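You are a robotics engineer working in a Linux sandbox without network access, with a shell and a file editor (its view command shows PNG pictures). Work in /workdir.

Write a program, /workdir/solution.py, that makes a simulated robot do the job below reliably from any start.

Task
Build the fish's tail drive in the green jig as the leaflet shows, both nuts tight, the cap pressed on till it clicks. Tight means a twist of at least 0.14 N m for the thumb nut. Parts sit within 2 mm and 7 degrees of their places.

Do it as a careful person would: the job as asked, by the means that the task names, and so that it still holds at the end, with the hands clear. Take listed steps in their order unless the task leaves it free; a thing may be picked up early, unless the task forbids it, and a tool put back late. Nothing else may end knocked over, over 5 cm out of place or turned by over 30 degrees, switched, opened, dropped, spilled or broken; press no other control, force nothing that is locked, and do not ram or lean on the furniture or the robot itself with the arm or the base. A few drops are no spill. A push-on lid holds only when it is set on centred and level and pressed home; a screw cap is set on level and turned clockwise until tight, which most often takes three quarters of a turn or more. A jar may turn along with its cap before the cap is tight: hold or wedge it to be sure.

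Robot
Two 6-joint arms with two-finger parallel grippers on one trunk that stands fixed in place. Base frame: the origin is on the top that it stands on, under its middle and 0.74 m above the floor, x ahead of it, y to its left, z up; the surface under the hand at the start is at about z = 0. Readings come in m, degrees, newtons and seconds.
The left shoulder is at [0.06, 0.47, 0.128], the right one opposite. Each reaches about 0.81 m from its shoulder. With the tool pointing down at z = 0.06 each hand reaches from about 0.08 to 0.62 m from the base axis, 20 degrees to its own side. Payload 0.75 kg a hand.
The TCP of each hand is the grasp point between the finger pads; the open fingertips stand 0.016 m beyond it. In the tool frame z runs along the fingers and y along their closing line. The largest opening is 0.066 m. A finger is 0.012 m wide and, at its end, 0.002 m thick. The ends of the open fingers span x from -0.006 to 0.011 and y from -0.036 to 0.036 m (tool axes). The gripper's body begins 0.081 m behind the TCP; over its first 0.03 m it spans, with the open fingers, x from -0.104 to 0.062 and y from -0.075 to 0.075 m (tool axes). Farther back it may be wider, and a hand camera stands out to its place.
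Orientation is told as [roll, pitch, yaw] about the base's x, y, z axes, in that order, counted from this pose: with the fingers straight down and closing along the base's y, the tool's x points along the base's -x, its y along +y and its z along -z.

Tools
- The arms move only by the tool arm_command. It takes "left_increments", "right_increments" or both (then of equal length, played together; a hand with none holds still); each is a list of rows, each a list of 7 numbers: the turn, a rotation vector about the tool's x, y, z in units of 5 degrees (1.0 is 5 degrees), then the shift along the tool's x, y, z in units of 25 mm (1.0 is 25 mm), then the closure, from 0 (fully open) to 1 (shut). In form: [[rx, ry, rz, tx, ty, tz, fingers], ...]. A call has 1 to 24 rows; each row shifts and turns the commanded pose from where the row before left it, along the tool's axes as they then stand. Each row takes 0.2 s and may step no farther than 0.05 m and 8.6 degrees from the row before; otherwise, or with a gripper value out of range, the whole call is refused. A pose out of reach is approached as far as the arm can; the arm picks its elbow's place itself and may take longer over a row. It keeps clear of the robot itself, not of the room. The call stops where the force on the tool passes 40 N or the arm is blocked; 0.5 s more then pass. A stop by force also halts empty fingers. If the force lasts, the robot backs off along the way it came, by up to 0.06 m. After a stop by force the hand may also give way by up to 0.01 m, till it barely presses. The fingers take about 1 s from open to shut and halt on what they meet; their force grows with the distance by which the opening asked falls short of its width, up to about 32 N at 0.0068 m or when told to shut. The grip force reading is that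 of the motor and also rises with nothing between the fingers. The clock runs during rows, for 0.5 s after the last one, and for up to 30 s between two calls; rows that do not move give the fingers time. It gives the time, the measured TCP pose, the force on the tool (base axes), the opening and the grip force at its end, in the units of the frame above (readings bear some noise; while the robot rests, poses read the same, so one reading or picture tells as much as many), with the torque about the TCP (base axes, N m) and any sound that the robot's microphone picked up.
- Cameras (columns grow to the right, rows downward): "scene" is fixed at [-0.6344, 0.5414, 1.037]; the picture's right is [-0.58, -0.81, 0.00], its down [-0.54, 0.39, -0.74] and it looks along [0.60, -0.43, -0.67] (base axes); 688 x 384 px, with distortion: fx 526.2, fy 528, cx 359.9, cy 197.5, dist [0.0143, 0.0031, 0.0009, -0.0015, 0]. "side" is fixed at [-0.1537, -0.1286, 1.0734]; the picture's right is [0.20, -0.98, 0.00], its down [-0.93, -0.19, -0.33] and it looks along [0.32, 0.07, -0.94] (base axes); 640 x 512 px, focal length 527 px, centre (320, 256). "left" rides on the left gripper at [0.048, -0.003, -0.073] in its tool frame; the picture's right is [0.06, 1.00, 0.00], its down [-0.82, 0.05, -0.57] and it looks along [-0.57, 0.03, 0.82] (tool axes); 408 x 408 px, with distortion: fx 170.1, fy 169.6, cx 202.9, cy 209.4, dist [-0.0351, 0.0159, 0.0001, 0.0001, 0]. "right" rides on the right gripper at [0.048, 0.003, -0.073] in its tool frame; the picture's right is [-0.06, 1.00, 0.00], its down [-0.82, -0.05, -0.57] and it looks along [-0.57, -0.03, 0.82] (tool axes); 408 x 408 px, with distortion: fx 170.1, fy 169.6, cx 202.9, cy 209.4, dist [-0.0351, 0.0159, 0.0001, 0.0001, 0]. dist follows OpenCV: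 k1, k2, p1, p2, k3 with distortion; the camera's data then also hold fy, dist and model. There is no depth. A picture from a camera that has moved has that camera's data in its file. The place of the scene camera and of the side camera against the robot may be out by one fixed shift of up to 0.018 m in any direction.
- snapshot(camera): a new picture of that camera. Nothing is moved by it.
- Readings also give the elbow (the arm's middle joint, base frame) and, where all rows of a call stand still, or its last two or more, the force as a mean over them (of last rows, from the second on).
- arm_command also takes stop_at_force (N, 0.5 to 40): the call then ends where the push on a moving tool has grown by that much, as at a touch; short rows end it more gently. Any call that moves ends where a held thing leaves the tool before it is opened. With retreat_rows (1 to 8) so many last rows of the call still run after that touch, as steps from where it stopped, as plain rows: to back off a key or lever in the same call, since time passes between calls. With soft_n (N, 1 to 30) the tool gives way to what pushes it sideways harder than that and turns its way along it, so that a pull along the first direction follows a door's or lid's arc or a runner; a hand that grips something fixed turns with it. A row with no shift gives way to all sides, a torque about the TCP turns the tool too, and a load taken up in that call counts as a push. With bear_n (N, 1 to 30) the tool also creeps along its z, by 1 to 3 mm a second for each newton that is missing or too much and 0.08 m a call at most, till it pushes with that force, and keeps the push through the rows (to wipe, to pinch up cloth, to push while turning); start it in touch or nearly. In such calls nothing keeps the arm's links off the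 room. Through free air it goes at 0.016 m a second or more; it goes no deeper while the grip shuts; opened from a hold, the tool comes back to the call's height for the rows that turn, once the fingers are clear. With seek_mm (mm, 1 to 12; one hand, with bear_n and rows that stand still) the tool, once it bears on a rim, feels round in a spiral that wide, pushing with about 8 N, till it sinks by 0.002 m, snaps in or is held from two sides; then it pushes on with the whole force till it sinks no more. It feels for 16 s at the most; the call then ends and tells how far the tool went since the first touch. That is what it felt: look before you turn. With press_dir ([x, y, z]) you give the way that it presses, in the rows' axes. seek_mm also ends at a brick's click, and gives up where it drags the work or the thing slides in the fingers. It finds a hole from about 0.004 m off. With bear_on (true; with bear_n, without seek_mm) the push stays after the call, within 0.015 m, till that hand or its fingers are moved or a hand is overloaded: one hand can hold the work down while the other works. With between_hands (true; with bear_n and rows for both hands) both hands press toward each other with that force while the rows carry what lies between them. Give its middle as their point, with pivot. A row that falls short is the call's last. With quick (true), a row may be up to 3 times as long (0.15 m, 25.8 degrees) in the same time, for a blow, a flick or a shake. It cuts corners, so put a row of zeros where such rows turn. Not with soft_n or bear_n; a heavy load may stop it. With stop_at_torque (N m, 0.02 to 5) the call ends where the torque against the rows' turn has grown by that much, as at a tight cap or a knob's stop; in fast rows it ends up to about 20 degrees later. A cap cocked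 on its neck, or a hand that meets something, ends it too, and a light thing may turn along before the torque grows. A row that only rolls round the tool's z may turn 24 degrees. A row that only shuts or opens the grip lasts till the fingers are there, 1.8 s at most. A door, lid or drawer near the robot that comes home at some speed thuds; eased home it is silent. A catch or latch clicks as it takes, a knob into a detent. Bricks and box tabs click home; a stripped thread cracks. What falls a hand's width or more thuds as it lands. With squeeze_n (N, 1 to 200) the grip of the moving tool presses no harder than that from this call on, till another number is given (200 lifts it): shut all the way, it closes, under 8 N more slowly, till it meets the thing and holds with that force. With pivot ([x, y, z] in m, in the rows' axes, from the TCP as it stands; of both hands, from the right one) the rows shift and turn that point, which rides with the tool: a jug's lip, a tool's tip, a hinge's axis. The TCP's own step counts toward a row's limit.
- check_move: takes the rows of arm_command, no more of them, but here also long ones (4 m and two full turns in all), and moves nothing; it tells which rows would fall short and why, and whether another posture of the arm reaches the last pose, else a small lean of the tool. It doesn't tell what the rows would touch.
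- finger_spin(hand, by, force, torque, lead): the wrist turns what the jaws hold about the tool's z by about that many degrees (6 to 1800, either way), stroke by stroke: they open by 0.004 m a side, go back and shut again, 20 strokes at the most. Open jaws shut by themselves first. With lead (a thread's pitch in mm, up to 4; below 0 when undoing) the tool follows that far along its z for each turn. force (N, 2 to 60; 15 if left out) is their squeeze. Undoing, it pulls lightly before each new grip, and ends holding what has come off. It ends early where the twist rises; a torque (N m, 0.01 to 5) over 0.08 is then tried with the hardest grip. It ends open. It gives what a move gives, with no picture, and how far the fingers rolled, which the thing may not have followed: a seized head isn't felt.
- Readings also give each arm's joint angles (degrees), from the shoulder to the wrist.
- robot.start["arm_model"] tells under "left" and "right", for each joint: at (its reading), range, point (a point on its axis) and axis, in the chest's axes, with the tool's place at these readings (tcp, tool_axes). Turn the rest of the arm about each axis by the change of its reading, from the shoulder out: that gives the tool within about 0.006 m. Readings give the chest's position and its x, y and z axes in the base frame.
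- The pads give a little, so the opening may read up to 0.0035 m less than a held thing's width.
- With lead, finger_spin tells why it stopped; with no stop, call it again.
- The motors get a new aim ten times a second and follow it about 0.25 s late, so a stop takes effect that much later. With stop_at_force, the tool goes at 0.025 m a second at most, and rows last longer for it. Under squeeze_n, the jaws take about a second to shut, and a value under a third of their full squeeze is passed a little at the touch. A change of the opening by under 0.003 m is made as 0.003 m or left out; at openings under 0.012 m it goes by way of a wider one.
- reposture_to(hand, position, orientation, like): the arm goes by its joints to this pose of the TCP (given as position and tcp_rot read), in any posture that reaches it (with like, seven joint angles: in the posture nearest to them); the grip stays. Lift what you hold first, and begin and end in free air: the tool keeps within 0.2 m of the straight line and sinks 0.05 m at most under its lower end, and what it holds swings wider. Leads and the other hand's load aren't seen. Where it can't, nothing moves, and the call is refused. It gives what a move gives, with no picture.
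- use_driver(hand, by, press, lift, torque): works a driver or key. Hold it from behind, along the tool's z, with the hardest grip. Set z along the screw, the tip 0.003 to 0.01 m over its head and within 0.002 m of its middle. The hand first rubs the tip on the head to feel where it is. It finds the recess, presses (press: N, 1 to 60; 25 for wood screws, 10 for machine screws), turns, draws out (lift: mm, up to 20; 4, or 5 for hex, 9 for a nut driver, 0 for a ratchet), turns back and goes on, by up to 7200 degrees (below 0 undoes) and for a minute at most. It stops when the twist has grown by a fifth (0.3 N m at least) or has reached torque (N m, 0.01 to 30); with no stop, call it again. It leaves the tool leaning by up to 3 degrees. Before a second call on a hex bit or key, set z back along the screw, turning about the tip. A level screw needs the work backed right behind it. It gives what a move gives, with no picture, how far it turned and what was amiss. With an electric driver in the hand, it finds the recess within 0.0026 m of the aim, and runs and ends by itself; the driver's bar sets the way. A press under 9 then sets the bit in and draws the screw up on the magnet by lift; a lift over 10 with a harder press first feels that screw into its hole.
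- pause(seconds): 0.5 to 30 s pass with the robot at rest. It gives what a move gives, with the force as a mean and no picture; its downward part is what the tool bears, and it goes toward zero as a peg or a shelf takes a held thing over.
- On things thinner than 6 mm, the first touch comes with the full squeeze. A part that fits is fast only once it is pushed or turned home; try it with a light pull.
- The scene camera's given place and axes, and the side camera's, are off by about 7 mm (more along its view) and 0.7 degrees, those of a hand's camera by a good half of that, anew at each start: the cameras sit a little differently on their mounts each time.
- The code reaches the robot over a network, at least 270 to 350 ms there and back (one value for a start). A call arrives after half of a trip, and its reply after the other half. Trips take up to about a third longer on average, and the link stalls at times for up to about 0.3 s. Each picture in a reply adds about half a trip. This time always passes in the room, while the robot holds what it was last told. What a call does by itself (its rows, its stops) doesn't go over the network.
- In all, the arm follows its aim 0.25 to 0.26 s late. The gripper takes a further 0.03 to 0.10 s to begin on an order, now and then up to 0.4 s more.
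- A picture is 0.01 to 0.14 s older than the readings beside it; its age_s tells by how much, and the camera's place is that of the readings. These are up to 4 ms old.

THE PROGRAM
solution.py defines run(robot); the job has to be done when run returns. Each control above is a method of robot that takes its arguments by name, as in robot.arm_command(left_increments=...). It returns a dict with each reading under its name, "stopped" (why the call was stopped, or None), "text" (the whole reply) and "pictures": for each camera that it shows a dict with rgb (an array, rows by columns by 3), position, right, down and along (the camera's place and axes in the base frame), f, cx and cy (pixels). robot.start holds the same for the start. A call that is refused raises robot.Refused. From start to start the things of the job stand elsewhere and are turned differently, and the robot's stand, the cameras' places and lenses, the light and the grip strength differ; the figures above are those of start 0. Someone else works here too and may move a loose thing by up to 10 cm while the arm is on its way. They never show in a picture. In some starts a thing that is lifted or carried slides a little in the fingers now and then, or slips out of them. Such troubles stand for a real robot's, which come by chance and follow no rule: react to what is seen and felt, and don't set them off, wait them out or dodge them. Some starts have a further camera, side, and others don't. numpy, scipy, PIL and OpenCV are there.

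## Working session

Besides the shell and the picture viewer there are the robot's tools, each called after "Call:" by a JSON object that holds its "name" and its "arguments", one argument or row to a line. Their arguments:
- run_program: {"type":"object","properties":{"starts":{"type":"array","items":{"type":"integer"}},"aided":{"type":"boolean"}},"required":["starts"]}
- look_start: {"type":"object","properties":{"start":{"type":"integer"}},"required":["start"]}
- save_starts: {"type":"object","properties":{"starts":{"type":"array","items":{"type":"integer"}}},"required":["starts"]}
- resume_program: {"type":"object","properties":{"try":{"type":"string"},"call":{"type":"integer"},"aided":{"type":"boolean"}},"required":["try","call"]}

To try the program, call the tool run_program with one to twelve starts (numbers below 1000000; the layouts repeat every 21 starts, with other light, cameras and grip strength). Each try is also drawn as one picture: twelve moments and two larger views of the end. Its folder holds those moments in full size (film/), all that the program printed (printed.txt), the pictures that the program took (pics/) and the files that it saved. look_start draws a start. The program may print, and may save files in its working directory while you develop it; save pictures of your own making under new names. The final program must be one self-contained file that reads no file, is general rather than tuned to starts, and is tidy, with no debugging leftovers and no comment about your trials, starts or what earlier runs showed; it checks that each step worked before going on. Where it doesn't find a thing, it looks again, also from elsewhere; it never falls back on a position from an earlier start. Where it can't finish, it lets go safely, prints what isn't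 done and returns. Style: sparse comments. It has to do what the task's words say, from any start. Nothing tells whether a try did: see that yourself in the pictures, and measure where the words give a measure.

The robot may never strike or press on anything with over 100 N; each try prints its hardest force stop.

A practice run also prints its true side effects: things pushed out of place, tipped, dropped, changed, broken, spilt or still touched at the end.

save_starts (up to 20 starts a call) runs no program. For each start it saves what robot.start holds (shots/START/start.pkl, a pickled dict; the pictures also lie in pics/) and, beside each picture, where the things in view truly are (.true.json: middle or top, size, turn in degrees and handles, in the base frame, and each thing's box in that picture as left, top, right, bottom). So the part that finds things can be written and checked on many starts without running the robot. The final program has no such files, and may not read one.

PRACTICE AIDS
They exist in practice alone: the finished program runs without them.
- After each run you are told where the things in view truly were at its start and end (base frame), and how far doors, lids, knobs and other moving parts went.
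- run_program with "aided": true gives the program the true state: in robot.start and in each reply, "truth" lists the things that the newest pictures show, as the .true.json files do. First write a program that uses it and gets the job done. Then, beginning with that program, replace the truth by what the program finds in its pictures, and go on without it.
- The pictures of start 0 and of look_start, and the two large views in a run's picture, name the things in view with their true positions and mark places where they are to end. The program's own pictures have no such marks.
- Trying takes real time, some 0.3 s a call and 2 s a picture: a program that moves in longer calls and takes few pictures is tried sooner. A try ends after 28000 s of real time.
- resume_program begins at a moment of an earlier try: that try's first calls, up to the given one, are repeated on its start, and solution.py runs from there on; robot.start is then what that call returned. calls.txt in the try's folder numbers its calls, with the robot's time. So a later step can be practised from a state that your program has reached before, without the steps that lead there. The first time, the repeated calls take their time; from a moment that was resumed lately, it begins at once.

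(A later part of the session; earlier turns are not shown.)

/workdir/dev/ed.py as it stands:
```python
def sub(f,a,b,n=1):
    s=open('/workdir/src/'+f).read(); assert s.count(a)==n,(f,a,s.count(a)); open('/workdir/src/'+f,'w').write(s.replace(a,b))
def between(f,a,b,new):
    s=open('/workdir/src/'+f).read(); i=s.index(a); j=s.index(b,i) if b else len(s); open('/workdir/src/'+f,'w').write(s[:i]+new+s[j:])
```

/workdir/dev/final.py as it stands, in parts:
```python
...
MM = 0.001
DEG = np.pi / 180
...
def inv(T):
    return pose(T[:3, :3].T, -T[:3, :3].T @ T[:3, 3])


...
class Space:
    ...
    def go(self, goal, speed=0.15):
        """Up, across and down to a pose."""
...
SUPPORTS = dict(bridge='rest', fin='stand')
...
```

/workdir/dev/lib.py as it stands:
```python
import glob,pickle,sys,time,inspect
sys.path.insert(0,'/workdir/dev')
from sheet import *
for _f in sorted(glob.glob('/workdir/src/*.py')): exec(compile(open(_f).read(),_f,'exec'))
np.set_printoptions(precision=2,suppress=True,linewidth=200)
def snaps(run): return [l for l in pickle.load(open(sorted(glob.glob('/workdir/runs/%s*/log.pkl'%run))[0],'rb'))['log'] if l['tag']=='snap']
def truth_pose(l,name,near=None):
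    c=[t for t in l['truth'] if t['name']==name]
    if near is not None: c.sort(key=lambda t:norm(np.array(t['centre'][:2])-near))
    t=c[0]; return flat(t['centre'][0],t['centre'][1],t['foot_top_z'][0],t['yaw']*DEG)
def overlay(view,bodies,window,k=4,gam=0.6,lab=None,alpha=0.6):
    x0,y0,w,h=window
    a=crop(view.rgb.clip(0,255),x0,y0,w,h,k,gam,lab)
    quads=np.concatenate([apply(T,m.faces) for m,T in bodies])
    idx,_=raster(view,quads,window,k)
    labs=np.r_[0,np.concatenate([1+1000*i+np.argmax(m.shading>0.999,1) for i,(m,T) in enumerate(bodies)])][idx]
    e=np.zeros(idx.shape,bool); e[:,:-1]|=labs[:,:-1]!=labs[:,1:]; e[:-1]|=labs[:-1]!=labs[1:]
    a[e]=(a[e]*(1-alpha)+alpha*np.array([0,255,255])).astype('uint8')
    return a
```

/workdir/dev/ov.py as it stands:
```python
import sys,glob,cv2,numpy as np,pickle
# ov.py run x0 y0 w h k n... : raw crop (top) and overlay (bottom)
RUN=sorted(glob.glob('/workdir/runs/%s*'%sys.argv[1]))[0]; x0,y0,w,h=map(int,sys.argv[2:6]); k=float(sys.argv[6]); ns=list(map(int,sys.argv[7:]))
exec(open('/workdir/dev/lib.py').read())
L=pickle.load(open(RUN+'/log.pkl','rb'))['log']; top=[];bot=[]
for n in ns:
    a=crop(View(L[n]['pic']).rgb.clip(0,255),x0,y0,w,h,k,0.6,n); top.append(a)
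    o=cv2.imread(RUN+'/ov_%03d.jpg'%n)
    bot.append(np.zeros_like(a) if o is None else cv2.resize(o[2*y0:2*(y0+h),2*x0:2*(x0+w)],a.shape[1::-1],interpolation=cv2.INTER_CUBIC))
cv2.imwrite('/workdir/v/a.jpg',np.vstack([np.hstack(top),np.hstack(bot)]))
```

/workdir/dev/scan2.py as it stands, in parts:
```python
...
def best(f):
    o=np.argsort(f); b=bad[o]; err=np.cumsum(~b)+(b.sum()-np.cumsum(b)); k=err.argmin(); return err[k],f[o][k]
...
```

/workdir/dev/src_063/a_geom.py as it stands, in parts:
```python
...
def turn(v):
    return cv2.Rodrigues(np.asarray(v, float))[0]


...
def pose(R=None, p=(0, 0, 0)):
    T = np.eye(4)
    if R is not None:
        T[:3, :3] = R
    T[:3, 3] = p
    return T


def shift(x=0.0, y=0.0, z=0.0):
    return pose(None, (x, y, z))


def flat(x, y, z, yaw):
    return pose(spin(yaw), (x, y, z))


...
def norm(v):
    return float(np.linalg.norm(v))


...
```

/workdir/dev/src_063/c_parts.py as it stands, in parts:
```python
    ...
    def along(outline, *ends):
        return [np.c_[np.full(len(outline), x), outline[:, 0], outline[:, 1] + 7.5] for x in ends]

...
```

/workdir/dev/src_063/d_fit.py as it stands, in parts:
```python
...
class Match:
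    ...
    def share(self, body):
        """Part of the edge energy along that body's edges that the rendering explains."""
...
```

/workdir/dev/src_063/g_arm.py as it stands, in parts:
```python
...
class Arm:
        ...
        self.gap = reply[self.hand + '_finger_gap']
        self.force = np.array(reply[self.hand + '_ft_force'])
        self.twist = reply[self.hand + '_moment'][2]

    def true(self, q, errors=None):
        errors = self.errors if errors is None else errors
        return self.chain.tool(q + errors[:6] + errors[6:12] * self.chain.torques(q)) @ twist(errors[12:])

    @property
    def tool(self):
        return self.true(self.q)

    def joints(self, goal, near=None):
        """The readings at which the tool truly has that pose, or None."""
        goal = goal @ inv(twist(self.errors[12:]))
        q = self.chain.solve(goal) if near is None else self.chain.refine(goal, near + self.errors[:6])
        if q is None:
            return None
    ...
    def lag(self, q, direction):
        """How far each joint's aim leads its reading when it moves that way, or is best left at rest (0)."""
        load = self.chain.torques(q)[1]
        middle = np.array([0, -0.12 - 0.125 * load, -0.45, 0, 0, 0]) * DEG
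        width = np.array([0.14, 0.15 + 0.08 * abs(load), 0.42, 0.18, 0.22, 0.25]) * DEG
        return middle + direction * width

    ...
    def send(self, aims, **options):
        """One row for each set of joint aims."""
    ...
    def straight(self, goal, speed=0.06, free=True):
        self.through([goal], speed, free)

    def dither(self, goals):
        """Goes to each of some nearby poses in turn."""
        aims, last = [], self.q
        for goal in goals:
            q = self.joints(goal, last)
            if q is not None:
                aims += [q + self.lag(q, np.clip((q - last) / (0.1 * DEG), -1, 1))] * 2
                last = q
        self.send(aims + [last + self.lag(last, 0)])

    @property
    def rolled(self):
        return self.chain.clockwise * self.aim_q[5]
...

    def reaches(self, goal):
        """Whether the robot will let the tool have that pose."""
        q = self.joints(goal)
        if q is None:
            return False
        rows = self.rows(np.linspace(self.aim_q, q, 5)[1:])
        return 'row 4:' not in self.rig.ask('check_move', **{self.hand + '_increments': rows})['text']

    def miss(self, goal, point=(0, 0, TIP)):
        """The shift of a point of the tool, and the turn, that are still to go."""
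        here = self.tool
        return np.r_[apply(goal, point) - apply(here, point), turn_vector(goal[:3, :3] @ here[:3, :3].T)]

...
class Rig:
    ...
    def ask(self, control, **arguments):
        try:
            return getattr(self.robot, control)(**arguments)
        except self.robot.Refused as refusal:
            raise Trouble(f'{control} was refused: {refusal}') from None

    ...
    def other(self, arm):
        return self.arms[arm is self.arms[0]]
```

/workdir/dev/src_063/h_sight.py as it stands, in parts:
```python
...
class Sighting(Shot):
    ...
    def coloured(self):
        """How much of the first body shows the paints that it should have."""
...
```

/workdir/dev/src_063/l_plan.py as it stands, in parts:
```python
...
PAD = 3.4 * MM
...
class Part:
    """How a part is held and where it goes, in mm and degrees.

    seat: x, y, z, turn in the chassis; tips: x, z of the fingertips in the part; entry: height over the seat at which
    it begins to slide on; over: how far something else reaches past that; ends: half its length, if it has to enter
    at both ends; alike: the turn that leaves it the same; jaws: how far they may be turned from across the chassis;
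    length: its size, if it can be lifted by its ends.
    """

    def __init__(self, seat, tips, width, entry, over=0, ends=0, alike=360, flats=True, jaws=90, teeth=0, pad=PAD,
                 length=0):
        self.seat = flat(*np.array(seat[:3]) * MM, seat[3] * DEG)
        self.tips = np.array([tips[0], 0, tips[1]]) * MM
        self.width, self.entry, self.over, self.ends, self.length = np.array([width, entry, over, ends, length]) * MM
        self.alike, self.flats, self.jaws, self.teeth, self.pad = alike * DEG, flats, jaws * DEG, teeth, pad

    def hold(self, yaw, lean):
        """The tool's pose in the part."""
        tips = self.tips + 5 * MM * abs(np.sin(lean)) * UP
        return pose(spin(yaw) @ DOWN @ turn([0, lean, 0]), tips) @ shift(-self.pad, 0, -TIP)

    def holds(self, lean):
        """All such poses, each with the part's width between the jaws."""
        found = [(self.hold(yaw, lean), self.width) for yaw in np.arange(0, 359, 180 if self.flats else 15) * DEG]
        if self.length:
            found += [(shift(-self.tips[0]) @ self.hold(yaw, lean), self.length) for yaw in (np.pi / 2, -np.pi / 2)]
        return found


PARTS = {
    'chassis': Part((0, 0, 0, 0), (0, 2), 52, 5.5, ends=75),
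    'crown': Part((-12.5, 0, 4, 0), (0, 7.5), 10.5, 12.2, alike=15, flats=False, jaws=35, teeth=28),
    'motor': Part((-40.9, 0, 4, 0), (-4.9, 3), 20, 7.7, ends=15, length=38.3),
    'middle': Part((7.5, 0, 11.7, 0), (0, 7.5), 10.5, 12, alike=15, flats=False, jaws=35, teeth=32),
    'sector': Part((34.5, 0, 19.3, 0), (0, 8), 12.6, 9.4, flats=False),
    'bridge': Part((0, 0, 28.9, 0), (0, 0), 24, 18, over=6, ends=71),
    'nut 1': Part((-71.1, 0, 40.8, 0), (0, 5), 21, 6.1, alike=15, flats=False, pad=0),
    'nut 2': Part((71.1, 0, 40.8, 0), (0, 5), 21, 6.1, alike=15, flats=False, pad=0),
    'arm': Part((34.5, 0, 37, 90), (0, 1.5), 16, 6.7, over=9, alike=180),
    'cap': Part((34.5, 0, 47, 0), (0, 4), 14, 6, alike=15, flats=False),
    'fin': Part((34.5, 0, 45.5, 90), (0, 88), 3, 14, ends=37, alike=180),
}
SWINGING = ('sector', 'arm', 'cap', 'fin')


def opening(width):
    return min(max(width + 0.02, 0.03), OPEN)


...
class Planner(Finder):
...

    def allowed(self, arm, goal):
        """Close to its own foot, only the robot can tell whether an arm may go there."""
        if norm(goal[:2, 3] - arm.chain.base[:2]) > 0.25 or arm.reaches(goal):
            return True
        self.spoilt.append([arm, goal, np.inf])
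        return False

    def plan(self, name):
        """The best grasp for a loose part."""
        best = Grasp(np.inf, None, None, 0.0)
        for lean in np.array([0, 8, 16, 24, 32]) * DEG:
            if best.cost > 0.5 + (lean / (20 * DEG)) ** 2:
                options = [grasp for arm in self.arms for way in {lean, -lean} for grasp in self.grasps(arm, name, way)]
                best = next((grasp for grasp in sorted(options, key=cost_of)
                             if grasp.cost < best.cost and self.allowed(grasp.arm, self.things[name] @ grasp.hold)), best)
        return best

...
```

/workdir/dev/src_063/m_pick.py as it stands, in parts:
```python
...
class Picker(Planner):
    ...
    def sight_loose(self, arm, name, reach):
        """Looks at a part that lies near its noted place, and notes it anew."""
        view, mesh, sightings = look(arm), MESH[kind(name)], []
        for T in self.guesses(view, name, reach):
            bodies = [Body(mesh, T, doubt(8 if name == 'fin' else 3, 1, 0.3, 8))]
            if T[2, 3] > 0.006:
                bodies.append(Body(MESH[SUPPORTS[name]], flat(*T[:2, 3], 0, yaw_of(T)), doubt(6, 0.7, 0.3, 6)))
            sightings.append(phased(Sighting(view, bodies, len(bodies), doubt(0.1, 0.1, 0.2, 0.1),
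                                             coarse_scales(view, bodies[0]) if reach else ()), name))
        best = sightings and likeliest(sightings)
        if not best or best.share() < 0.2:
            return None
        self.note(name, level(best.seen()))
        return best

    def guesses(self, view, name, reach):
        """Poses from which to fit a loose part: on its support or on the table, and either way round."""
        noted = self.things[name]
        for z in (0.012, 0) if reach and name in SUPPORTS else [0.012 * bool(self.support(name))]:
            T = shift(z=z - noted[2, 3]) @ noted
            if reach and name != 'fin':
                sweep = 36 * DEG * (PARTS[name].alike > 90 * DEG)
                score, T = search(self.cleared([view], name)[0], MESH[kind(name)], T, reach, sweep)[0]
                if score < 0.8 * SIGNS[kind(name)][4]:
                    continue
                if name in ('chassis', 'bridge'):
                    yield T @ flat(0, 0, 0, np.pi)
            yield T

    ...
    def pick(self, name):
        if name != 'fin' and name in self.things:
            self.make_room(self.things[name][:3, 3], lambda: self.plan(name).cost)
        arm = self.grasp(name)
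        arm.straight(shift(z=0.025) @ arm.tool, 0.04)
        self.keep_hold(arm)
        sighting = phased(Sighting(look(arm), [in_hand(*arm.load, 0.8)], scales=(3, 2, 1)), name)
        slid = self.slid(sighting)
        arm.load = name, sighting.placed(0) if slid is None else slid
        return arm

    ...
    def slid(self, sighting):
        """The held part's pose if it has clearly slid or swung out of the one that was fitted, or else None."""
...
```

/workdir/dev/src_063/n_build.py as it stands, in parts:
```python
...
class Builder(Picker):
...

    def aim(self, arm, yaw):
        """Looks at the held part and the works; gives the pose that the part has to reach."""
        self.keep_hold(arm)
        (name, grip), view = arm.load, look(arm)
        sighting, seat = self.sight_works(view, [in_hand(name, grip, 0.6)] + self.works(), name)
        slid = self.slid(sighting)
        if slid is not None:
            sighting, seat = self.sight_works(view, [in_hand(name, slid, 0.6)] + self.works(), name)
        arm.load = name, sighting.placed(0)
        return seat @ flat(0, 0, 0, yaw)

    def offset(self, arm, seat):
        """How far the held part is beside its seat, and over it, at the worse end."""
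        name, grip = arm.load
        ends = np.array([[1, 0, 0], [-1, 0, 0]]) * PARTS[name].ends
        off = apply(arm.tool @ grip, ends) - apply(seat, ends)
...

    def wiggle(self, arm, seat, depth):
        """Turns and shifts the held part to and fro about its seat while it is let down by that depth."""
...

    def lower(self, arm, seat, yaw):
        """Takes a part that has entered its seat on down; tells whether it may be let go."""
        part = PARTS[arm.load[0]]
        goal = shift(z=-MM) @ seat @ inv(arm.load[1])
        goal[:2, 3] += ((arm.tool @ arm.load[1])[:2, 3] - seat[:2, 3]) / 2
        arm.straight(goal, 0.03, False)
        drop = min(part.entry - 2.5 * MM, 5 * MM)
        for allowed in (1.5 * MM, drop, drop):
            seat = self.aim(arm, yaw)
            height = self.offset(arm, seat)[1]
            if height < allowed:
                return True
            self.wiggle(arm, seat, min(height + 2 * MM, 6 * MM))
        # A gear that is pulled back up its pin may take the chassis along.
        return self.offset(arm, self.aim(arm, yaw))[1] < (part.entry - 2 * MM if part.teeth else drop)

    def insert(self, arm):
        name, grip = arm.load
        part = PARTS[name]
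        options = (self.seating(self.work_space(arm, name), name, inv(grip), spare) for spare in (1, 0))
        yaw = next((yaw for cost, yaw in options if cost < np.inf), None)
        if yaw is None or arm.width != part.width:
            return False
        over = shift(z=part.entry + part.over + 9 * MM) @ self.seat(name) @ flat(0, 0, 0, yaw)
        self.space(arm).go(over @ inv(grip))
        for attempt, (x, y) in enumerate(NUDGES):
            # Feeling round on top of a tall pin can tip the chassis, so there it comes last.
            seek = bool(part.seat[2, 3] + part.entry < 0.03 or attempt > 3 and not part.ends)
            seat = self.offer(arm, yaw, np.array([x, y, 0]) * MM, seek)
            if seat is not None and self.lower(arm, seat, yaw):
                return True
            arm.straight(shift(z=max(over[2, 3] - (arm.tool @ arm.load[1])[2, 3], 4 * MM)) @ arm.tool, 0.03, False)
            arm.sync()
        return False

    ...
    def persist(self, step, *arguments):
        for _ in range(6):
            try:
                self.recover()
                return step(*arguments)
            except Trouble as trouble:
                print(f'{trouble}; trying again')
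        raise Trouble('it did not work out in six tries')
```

```bash
cd /workdir; sed -n '/install nut 1/,/STATE nut1/p' runs/064_start261/trace.txt | cut -c1-200 | grep -v "loose"; sed -n '/install fin/,$p' runs/064_start261/trace.txt | cut -c1-200 | grep -v loose
```

```text
[264] ==== install nut 1 t=638 cpu 97 mem 348
[268] plan nut 1 cost 1.3 right yaw 165 lean 16 width 21
[282]  held nut 1 pic 62 share 0.87 change [-0.8  0.3  0.5  0.8  2.4  2.5  2.3] gap 18.2 TRUTH [  96. -270.] yaw 75 tilt 0 z [24. 41.]
[287]   OFFER [0. 0.]
[288]  works nut 1 pic 63 shares [0.61 0.82 0.66 0.  ] tool [ 0.7  1.   0.5  0.5 -0.3 -0.2] first [ 0.1 -0.1 -0.1 -0.4 -1.   3.   3.4] off [ 1.4 -1.  14.8  0.5 -1.1 18.4]
[289]    offset [ 1.4 10.1] xy [0.2 1.4] F [ 1.4 11.9  1.6]
[291]    offset [0.6 9.9] xy [-0.1  0.6] F [ 1.1 11.8  1.6]
[292]    offset [0.9 5.7] xy [-0.7  0.5] F [-0.1  0.5  0. ]
[292]    NOT ENTERED
[293]   OFFER [0. 0.]
[294]  works nut 1 pic 64 shares [0.59 0.8  0.58 0.  ] tool [ 0.7  0.9  0.7  0.6 -0.2 -0.3] first [-0.1  0.  -0.  -0.  -0.   1.2  3.6] off [-0.4 -0.4 14.9 -0.2 -0.3 16. ]
[295]    offset [ 1.1 11.1] xy [1.  0.5] F [-0.8 -9.5 -2.9]
[297]    offset [ 1.  10.6] xy [0.3 1. ] F [0.2 9.7 1. ]
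[299]    offset [1.2 8.8] xy [-0.2 -1.2] F [-0.6 -3.4 -1.3]
[300]    offset [0.3 5.4] xy [-0.   0.3] F [-0.5 -1.1 -1.5]
[300]    NOT ENTERED
[301]   OFFER [1. 0.]
[302]  works nut 1 pic 65 shares [0.61 0.82 0.6  0.  ] tool [ 0.8  0.8  0.4  0.5 -0.2 -0.2] first [-0.1  0.  -0.1  0.   0.2  0.3  3.5] off [-1.5 -0.3 16.  -0.2  0.1 15.1]
[303]    offset [ 0.2 10.1] xy [0.1 0.1] F [-1.1 -5.7 -1.9]
[304]    offset [1.6 7.3] xy [0.3 1.6] F [1.  5.1 2.4]
[304]    NOT ENTERED
[305]   OFFER [-1.  0.]
[306]  works nut 1 pic 66 shares [0.59 0.82 0.58 0.  ] tool [ 0.7  1.   0.5  0.5 -0.3 -0.2] first [-0.   0.  -0.1 -0.1 -0.2  0.1  3.4] off [-1.8 -0.1 14.  -0.  -0.3 15. ]
[307]    offset [1.1 6.7] xy [-0.2  1.1] F [ 0.3  5.7 -2.6]
[309]    offset [ 0.7 12.5] xy [-0.3  0.6] F [ 2.6 10.   1. ]
[310]    offset [1.3 2.9] xy [-1.1 -0.7] F [-1.1 -2.9 -2.8]
[312]  works nut 1 pic 67 shares [0.54 0.82 0.73 0.  ] tool [ 0.7  0.8  0.5  0.5 -0.2 -0.1] first [-0.2  0.2  0.   0.5  0.8 -0.5  3.5] off [ 0.3 -0.2  1.8  0.5  0.9 14.5]
[312]    offset [0.4 1.8] xy [-0.2 -0.3] F [ -0.2 -14.   -3.3]
[312]    WIGGLE
[314]  works nut 1 pic 68 shares [0.42 0.78 0.57 0.  ] tool [ 0.6  1.2  0.7  0.8 -0.1 -0.3] first [ 0.1  0.  -0.2 -0.1 -0.3 -0.2  2.4] off [-3.2 -0.1  0.7  0.1 -0.7 14.3]
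[314]    offset [3.2 0.7] xy [-0.1  3.2] F [0.3 1.  0.5]
[320]  seated nut 1 pic 69 shares [0.67 0.73 0.76 0.63] tool [ 1.2  1.3  0.4  0.7 -0.4  0. ] col 0.95 off [ 0.  -0.1  0.1  0.4 -0.1 14.4] TRUTH [116. 122.] yaw -9 tilt 0 z [51. 67.]
[320]  CHECK nut 1 0.0 TRUTH [116. 122.] yaw -9 tilt 0 z [51. 67.]
[320] STATE nut1 call 320 t=760
[789] ==== install fin t=1640 cpu 161 mem 363
[789] plan fin cost 0.6 right yaw 0 lean 0 width 3
[802]  held fin pic 100 share 0.29 change [ 0.5 -0.4 -0.1 -0.3 -0.3 -0.3  1. ] gap 2.3 TRUTH [ 227. -194.] yaw 129 tilt 0 z [ 36. 201.]
[806]   OFFER [0. 0.]
[807]  works fin pic 101 shares [0.53 0.76 0.71 0.68] tool [ 1.1  0.6  0.2  0.  -0.6  0.1] first [ 0.2 -0.2 -0.2 -0.3 -0.  -0.2  4. ] off [ 0.6  1.1 19.5 -0.4 -0.6  0.2]
[808]    offset [ 1.1 16.2] xy [-0.7 -0.8] F [-0.3 -3.4 -3.7]
[810]    offset [ 1.3 19.4] xy [-0.9  1. ] F [1.2 8.6 3.1]
[812]    offset [ 0.4 18. ] xy [-0.3  0.3] F [-0.1  2.8  0.4]
[814]  works fin pic 102 shares [0.61 0.79 0.78 0.74] tool [ 1.2  0.3  0.3  0.  -0.6  0.1] first [ 0.2 -0.1 -0.1 -0.1 -0.1 -0.1  1. ] off [-0.3  0.1  9.7 -0.  -0.2 -0.6]
[814]    offset [0.5 9.8] xy [-0.2  0.1] F [ 0.3 -2.6 -3.3]
[816]  works fin pic 103 shares [0.64 0.74 0.8  0.61] tool [ 1.7  0.  -0.  -0.  -0.7  0. ] first [-0.7 -0.  -0.2 -0.2  0.4 -0.2  2.1] off [-1.6  1.6  5.6  0.7  0.3 -0.5]
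[816]    offset [2.5 5.9] xy [-1.6  1.6] F [-0.6 -0.1  4.5]
[816]    WIGGLE
[818]  works fin pic 104 shares [0.63 0.75 0.75 0.76] tool [ 1.7 -0.1  0.  -0.1 -0.8 -0. ] first [-0.3  0.7 -0.   0.3  0.2 -0.   1.2] off [-1.2  1.9  5.5  1.1  0.2 -0.1]
[818]    offset [2.2 5.7] xy [-1.1  1.9] F [0.3 9.5 9.4]
[818]    WIGGLE
[820]  works fin pic 105 shares [0.64 0.72 0.74 0.85] tool [ 1.3 -0.3  0.4 -0.3 -0.8 -0. ] first [-0.4 -0.1  0.1 -0.1  0.4 -0.   1.1] off [-1.5  2.   5.5  0.9  0.4  0.4]
[820]    offset [2.7 5.8] xy [-1.3  2.1] F [1.1 8.5 7.4]
[820]    WIGGLE
[822]  works fin pic 106 shares [0.58 0.75 0.74 0.81] tool [ 1.6 -0.2  0.2 -0.2 -0.8 -0. ] first [ 0.6 -0.4  0.2 -0.1 -0.2  0.2 -0.1] off [-0.8 -0.3  5.8  0.6 -0.3 -0.7]
[822]    offset [1. 6.] xy [-0.7 -0.3] F [-1.6 -4.9  1.3]
[822]    NOT LOWERED
[823]   OFFER [0. 0.]
[824]  works fin pic 107 shares [0.67 0.78 0.78 0.75] tool [ 1.6 -0.6  0.2 -0.3 -0.7 -0. ] first [-0.2  0.1 -0.1  0.1  0.1  0.   2.7] off [-1.3 -0.9 21.1  0.7  0.  -0.6]
[825]    offset [ 1. 18.] xy [-0.7 -0.7] F [-0.5 -1.2 -0.4]
[827]    offset [ 0.2 17.8] xy [0.2 0.1] F [0.9 4.3 1.9]
[829]  works fin pic 108 shares [0.64 0.77 0.77 0.74] tool [ 1.3 -0.5  0.3 -0.2 -0.8 -0. ] first [ 0.2 -0.  -0.1 -0.  -0.1 -0.   1.8] off [ 0.1 -0.2 11.4 -0.1 -0.1 -0.5]
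[829]    offset [ 0.5 11.5] xy [ 0.2 -0.1] F [0.8 6.4 2.1]
[831]  works fin pic 109 shares [0.61 0.73 0.72 0.62] tool [ 1.8 -0.8  0.4 -0.3 -0.8  0. ] first [-0.5  0.1 -0.2 -0.1  0.3 -0.2  1. ] off [-1.1  2.2  5.3  0.7  0.2  0.2]
[831]    offset [2.6 5.4] xy [-0.9  2.3] F [1.  7.4 9.6]
[831]    WIGGLE
[833]  works fin pic 110 shares [0.62 0.73 0.71 0.72] tool [ 1.6 -0.5  0.1 -0.2 -0.8 -0.1] first [-0.5  0.9 -0.1  0.5  0.3 -0.   1.6] off [-1.4  2.2  5.4  1.   0.3 -0.2]
[833]    offset [2.6 5.6] xy [-1.2  2.2] F [-1.6 -9.9 -1. ]
[833]    WIGGLE
[835]  works fin pic 111 shares [0.62 0.73 0.69 0.66] tool [ 1.6 -0.4  0.1 -0.2 -0.8 -0.1] first [-0.6 -0.1 -0.1 -0.   0.3 -0.   1.3] off [-1.8  2.2  5.1  0.8  0.4 -0.2]
[835]    offset [2.9 5.3] xy [-1.7  2.3] F [0.5 7.9 7.6]
[835]    WIGGLE
[837]  works fin pic 112 shares [0.64 0.75 0.73 0.84] tool [ 1.6 -0.3  0.2 -0.2 -0.8 -0. ] first [-0.2  0.7  0.   0.4  0.3 -0.   1.2] off [-1.8  1.9  5.2  1.1  0.4 -1.7]
[837]    offset [3.4 5.4] xy [-1.7  1.8] F [-0.6 -3.2  0.5]
[837]    NOT LOWERED
[838]   OFFER [1. 0.]
[839]  works fin pic 113 shares [0.64 0.76 0.77 0.59] tool [ 1.7 -0.6  0.2 -0.2 -0.8 -0.1] first [ 0.2 -0.1 -0.  -0.  -0.1 -0.   1. ] off [-1.9  1.2 20.4  1.1  0.4 -1. ]
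[840]    offset [ 1.2 18.3] xy [-1.  -0.5] F [-0.8 -9.4 -4.9]
[842]    offset [ 1.2 19.2] xy [0.  1.1] F [-0.6 -7.6 -3.8]
[844]    offset [ 1.6 19.2] xy [0.4 1.5] F [-0.6 -5.4 -0.9]
[846]  works fin pic 114 shares [0.6  0.76 0.68 0.92] tool [ 1.6 -0.4  0.2 -0.1 -0.8  0. ] first [ 0.2 -1.6  0.1 -0.9 -0.1  0.1  0.4] off [ 1.1  2.8 18.9  0.6 -0.2  0.7]
[846]    offset [ 3.6 19.1] xy [1.5 2.8] F [ 0.1  3.9 10.1]
[846]    WIGGLE
[848]  works fin pic 115 shares [0.65 0.78 0.79 0.79] tool [ 1.7 -0.6  0.1 -0.2 -0.8 -0. ] first [ 0.2 -0.2 -0.   0.1 -0.2  0.1  2.2] off [ 1.3 -0.2 19.1  1.  -0.3 -1. ]
[848]    offset [ 1.8 19.3] xy [ 1.6 -0.1] F [ 0.5 -0.5  3.7]
[848]    NOT ENTERED
[849]   OFFER [-1.  0.]
[850]  works fin pic 116 shares [0.65 0.77 0.77 0.78] tool [ 1.7 -0.6  0.2 -0.2 -0.7 -0. ] first [ 0.   0.1 -0.2  0.1 -0.1  0.   2.5] off [ 1.8  0.  20.2  1.1 -0.4 -0.9]
[851]    offset [ 0.6 15.1] xy [-0.4 -0.3] F [0.4 4.8 2. ]
[853]  works fin pic 117 shares [0.67 0.78 0.78 0.8 ] tool [ 2.  -0.3  0.4 -0.2 -0.6  0. ] first [ 0.1  0.1 -0.   0.1  0.  -0.   2.2] off [-1.2  0.1  9.5  0.1  0.  -0.6]
[853]    offset [1.2 9.5] xy [-1.1  0.1] F [-0.1 -1.1 -0.5]
[855]  works fin pic 118 shares [0.64 0.75 0.7  0.72] tool [ 1.9 -0.4  0.2 -0.1 -0.9  0. ] first [-0.4 -0.7 -0.3 -0.5  0.1 -0.1  2. ] off [-0.8  2.5  4.5  0.4 -0.2  0.4]
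[855]    offset [2.9 4.6] xy [-0.7  2.5] F [-0.5 -0.2  5.8]
[855]    WIGGLE
[857]  works fin pic 119 shares [0.64 0.75 0.7  0.78] tool [ 1.8 -0.3  0.1 -0.2 -0.9 -0.1] first [-0.3 -0.1 -0.1 -0.1  0.2  0.   1.8] off [-0.7  2.5  4.5  0.9  0.2  0.2]
[857]    offset [2.7 4.6] xy [-0.6  2.5] F [ 1.3  9.6 10.6]
[864]  seated fin pic 120 shares [0.74 0.7  0.77 0.9 ] tool [ 0.1  1.2 -0.1  0.7 -0.2 -0. ] col 0.97 off [ 0.8 -0.4  0.6 -0.9 -0.4 -0.9] TRUTH [116.  17.] yaw 0 tilt 0 z [ 55. 220.]
[864]  CHECK fin 0.0 TRUTH [116.  17.] yaw 0 tilt 0 z [ 55. 220.]
[864] STATE fin call 864 t=1868
[864] END ok
```

```bash
cd /workdir; grep -h "loose fin\|held fin\|ROOM" runs/064_start261/trace.txt | cut -c1-200; for d in runs/06[234]*; do echo $(basename $d) $(sed -n '/install fin/,$p' $d/trace.txt | grep "loose fin" | tail -1 | sed 's/.*share/share/; s/moved \[[^]]*\]//; s/yaw.*//') $(sed -n '/install fin/,$p' $d/trace.txt | grep "works fin" | tail -1 | sed 's/.*off/off/'); done;  python dev/ov.py 064_start261 0 40 408 300 1.1 98 99 100
```

```text
[452]  loose fin pic 72 share 0.60 moved [-0.2  2.4 -0.1  0.   0.   0.9] [ 228.3 -157.7   11.9] yaw 129.9 tilt 0.0 TRUTH [ 228. -157.] yaw 130 tilt 0 z [ 12. 177.]
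[456]  loose fin pic 73 share 0.27 moved [-0.9  0.   0.2  0.   0.  -0.2] [ 228.9 -158.4   12.1] yaw 129.7 tilt 0.0 TRUTH [ 228. -157.] yaw 130 tilt 0 z [ 12. 177.]
[458]  loose fin pic 74 share 0.28 moved [ 0.4  0.  -0.2  0.   0.  -0.3] [ 228.7 -158.1   11.9] yaw 129.4 tilt 0.0 TRUTH [ 228. -157.] yaw 130 tilt 0 z [ 12. 177.]
[464]  loose fin pic 75 share 0.56 moved [ 0.9 -1.1 -0.2  0.   0.   0.1] [ 228.1 -195.5   11.8] yaw 129.6 tilt 0.0 TRUTH [ 228. -194.] yaw 130 tilt 0 z [ 12. 177.]
[464]  ROOM [ 230. -156.   12.] yaw 129.0 tilt 0.0 -> [ 228.1 -195.5   11.8] yaw 129.6 tilt 0.0
[794]  loose fin pic 98 share 0.57 moved [-1.2 -0.   0.5  0.   0.   0.1] [ 228.9 -196.4   12.3] yaw 129.7 tilt 0.0 TRUTH [ 228. -194.] yaw 130 tilt 0 z [ 12. 177.]
[798]  loose fin pic 99 share 0.21 moved [ 0.4 -0.4 -0.5  0.   0.  -0.3] [ 228.9 -195.9   11.8] yaw 129.5 tilt 0.0 TRUTH [ 228. -194.] yaw 130 tilt 0 z [ 12. 177.]
[802]  held fin pic 100 share 0.29 change [ 0.5 -0.4 -0.1 -0.3 -0.3 -0.3  1. ] gap 2.3 TRUTH [ 227. -194.] yaw 129 tilt 0 z [ 36. 201.]
062_start237 share 0.22 [ 204.8 -264.4 12.1] off [-0. 0.1 0.9 0.1 0.1 0.1]
062_start239 share 0.63 [-32.2 265.2 12. ] off [-0.1 0.8 -2. 0. -0.1 0.3]
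063_start244 share 0.53 [ 259.4 -371.6 11.9] off [-1.2 -0.5 -0.2 -0.3 0.3 0.2]
063_start249
063_start250 share 0.61 [ 279.3 -356. 11.7] off [-0.5 -0.1 -0.4 -0.2 -0.3 0. ]
064_start252 share 0.58 [ 299.1 -339. 11.4] off [ 0.5 2.7 0.2 0.6 0.2 -1.2]
064_start253 share 0.30 [ 277.8 -276. 11.6] off [-1.2 -0.2 -0.5 0.1 0.4 0.2]
064_start254 share 0.29 [ 180.3 -244.3 11.9] off [ 2.1 1.8 -2.4 0.9 -3.5 -1.1]
064_start255 share 0.46 [ 174.3 -325.9 11.6] off [-0.6 -0.1 -3. -0.1 -0.4 0.2]
064_start256 share 0.59 [ 194.3 -267.2 11.4] off [-2.3 -0.4 0.4 -0.1 0.2 0.4]
064_start257
064_start259 share 0.48 [ 352.9 -242.5 12.5] off [ 0.1 -0.9 -0.3 -0.4 -0.2 -0.1]
064_start261 share 0.21 [ 228.9 -195.9 11.8] off [-0.7 2.5 4.5 0.9 0.2 0.2]
064_start262 share 0.58 [ 277.4 -314.9 12.1] off [-0.1 2.2 3.7 0.8 -0.2 -0. ]
064_start264 share 0.45 [-12.6 229.1 12. ] off [-0.1 -1.1 0.1 -0.2 0.2 0.2]
```

View /workdir/v/a.jpg

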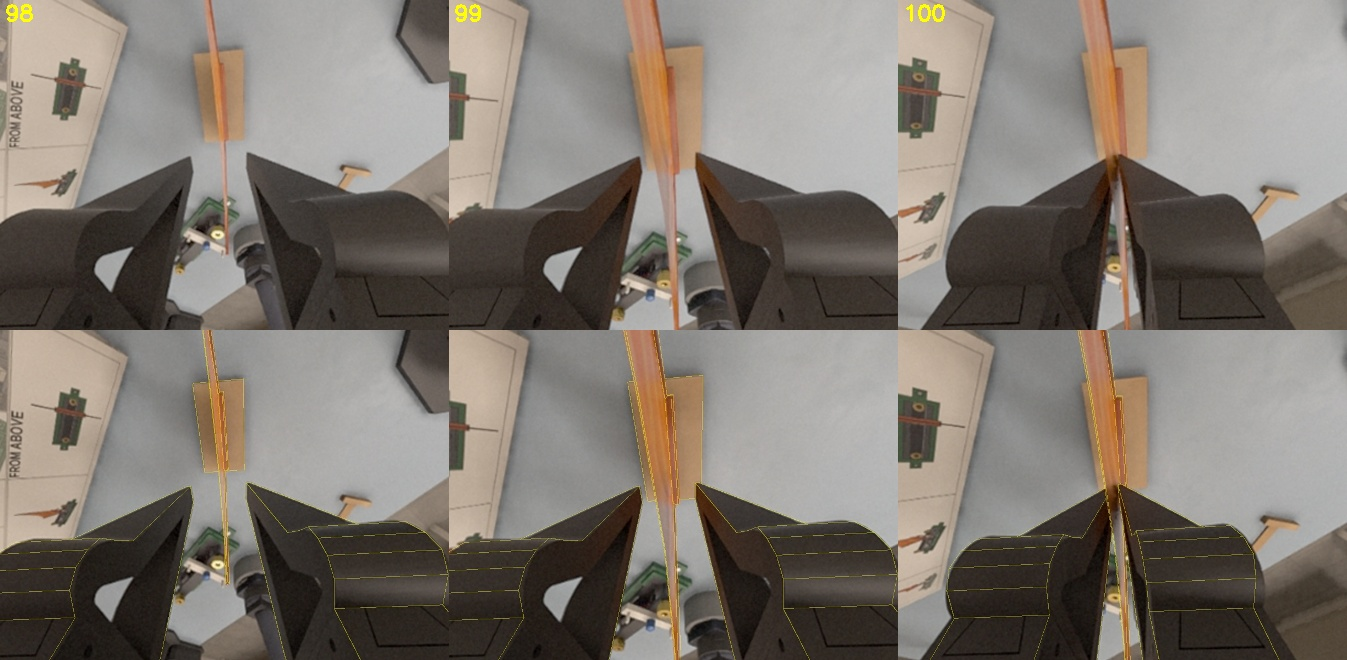

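```bash
cd /workdir; cat > /tmp/e4.py <<'EOF'
exec(open('/workdir/dev/ed.py').read())
between('g_arm.py','    def dither(','    @property\n    def rolled','''    def dither(self, goals):
        """Goes to each of some nearby poses in turn."""
        aims, last = [self.aim_q], self.q
        for goal in goals:
            q = self.joints(goal, last)
            if q is not None:
                aim = q + self.lag(q, np.clip((q - last) / (0.1 * DEG), -1, 1))
                aims += [*np.linspace(aims[-1], aim, int(np.abs(aim - aims[-1]).sum() / (8 * DEG)) + 2)[1:], aim]
                last = q
        self.send(aims[1:] + [last + self.lag(last, 0)])

''')
between('g_arm.py','    def reaches(','    def miss(','''    def reaches(self, goal):
        """Whether the robot will let the tool come down to that pose."""
        q = self.joints(goal)
        if q is None:
            return False
        path = [point for point in (self.joints(shift(z=z) @ goal, q) for z in (0.06, 0.03)) if point is not None] + [q]
        rows = self.rows([*np.linspace(self.aim_q, path[0], 5)[1:4], *path])
        text = self.rig.ask('check_move', **{self.hand + '_increments': rows})['text']
        return not any(f'row {k}:' in text for k in (4, 5, 6))

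''')
between('l_plan.py','    def allowed(','    def plan(','''    def allowed(self, arm, goal):
        """Close to its post or to the arm's own foot, only the robot can tell whether the hand may go there."""
        toward = min(-goal[:2, 3], arm.chain.base[:2] - goal[:2, 3], key=norm)
        crowded = norm((self.rig.other(arm).tool - goal)[:2, 3]) < 0.25
        if norm(toward) > 0.25 or crowded or arm.reaches(shift(*2.5 * MM * toward / norm(toward)) @ goal):
            return True
        self.spoilt.append([arm, goal, np.inf])
        return False

''')
between('l_plan.py','    seat: x, y, z, turn in','    def hold(','''    seat: x, y, z, turn in the chassis; tips: x, z of the fingertips in the part; entry: height over the seat at which
    it begins to slide on; drop: height from which it may be let go; over: how far something else reaches past the
    entry; ends: half its length, if it has to enter at both ends; alike: the turn that leaves it the same; jaws: how
    far they may be turned from across the chassis; length: its size, if it can be lifted by its ends.
    """

    def __init__(self, seat, tips, width, entry, drop, over=0, ends=0, alike=360, flats=True, jaws=90, teeth=0,
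                 pad=PAD, length=0):
        self.seat = flat(*np.array(seat[:3]) * MM, seat[3] * DEG)
        self.tips = np.array([tips[0], 0, tips[1]]) * MM
        self.width, self.entry, self.drop, self.over = np.array([width, entry, drop, over]) * MM
        self.ends, self.length, self.alike, self.jaws = ends * MM, length * MM, alike * DEG, jaws * DEG
        self.flats, self.teeth, self.pad = flats, teeth, pad

''')
between('l_plan.py','PARTS = {','def opening','''PARTS = {
    'chassis': Part((0, 0, 0, 0), (0, 2), 52, 5.5, 3, ends=75),
    'crown': Part((-12.5, 0, 4, 0), (0, 7.5), 10.5, 12.2, 10, alike=15, flats=False, jaws=35, teeth=28),
    'motor': Part((-40.9, 0, 4, 0), (-4.9, 3), 20, 7.7, 5, ends=15, length=38.3),
    'middle': Part((7.5, 0, 11.7, 0), (0, 7.5), 10.5, 12, 10, alike=15, flats=False, jaws=35, teeth=32),
    'sector': Part((34.5, 0, 19.3, 0), (0, 8), 12.6, 9.4, 7, flats=False),
    'bridge': Part((0, 0, 28.9, 0), (0, 0), 24, 18, 5, over=6, ends=71),
    'nut 1': Part((-71.1, 0, 40.8, 0), (0, 5), 21, 6.1, 3.6, alike=15, flats=False, pad=0),
    'nut 2': Part((71.1, 0, 40.8, 0), (0, 5), 21, 6.1, 3.6, alike=15, flats=False, pad=0),
    'arm': Part((34.5, 0, 37, 90), (0, 1.5), 16, 6.7, 4.2, over=9, alike=180),
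    'cap': Part((34.5, 0, 47, 0), (0, 4), 14, 6, 3.5, alike=15, flats=False),
    'fin': Part((34.5, 0, 45.5, 90), (0, 88), 3, 14, 8, ends=37, alike=180),
}
GEARS = ('crown', 'middle', 'sector')
SWINGING = ('sector', 'arm', 'cap', 'fin')


''')
sub('m_pick.py',"if reach and name in SUPPORTS else","if reach and name == 'bridge' else")
sub('m_pick.py',"if not best or best.share() < 0.2:","if not best or best.share() < min(0.2, 0.95 - best.coloured()):")
sub('n_build.py','''    def aim(self, arm, yaw):
''','''    def aim(self, arm, yaw, entered=False):
''')
sub('n_build.py',"        slid = self.slid(sighting)\n","        slid = None if entered else self.slid(sighting)\n")
between('n_build.py','    def lower(','    def insert(','''    def lower(self, arm, seat, yaw):
        """Takes a part that has entered its seat on down; tells whether it may be let go."""
        name, grip = arm.load
        goal, drop = shift(z=-MM) @ seat @ inv(grip), PARTS[name].drop
        goal[:2, 3] += ((arm.tool @ grip)[:2, 3] - seat[:2, 3]) / 2
        try:
            arm.straight(goal, 0.03, False)
            for allowed in (1.5 * MM, min(drop, 5 * MM), min(drop, 5 * MM)):
                seat = self.aim(arm, yaw, True)
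                height = self.offset(arm, seat)[1]
                if height < allowed:
                    return True
                self.wiggle(arm, seat, min(height + 2 * MM, 6 * MM))
            return self.offset(arm, self.aim(arm, yaw, True))[1] < drop
        except Trouble:
            # A gear that is pulled back up its pin may take the chassis along.
            if name in GEARS:
                return True
            raise

''')
sub('n_build.py',"for _ in range(6):\n            try:","for _ in range(10):\n            try:")
sub('n_build.py',"in six tries","in ten tries")
EOF
python /tmp/e4.py; python dev/lint.py | tail -3
```

```text
unknown attrs {'astype', 'cost'}
never used ['force']
long lines [734, 1222, 1285, 1856, 2083] lines 2568
```

```bash
cd /workdir; ls; wc -l src/*; ls runs | tail -20; cat dev/driver.py; cat dev/ed.py
```

```text
dev
pics
runs
shots
solution.py
src
start0
tab.py
v
    92 src/a_geom.py
   107 src/b_mesh.py
   196 src/c_parts.py
   254 src/d_fit.py
   136 src/e_search.py
    78 src/f_chain.py
   227 src/g_arm.py
   207 src/h_sight.py
   144 src/i_space.py
   117 src/j_survey.py
   158 src/k_find.py
   168 src/l_plan.py
   256 src/m_pick.py
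   242 src/n_build.py
   186 src/o_fasten.py
  2568 total
059_start228
059_start229
059_start230
060_start216
061_start216
062_start237
062_start239
063_start244
063_start249
063_start250
064_start252
064_start253
064_start254
064_start255
064_start256
064_start257
064_start259
064_start261
064_start262
064_start264
exec(open('/workdir/dev/trace.py').read())
def run(robot):
    job=Fitter(Spy(robot))
    guarded(job,job.build)
def sub(f,a,b,n=1):
    s=open('/workdir/src/'+f).read(); assert s.count(a)==n,(f,a,s.count(a)); open('/workdir/src/'+f,'w').write(s.replace(a,b))
def between(f,a,b,new):
    s=open('/workdir/src/'+f).read(); i=s.index(a); j=s.index(b,i) if b else len(s); open('/workdir/src/'+f,'w').write(s[:i]+new+s[j:])
```

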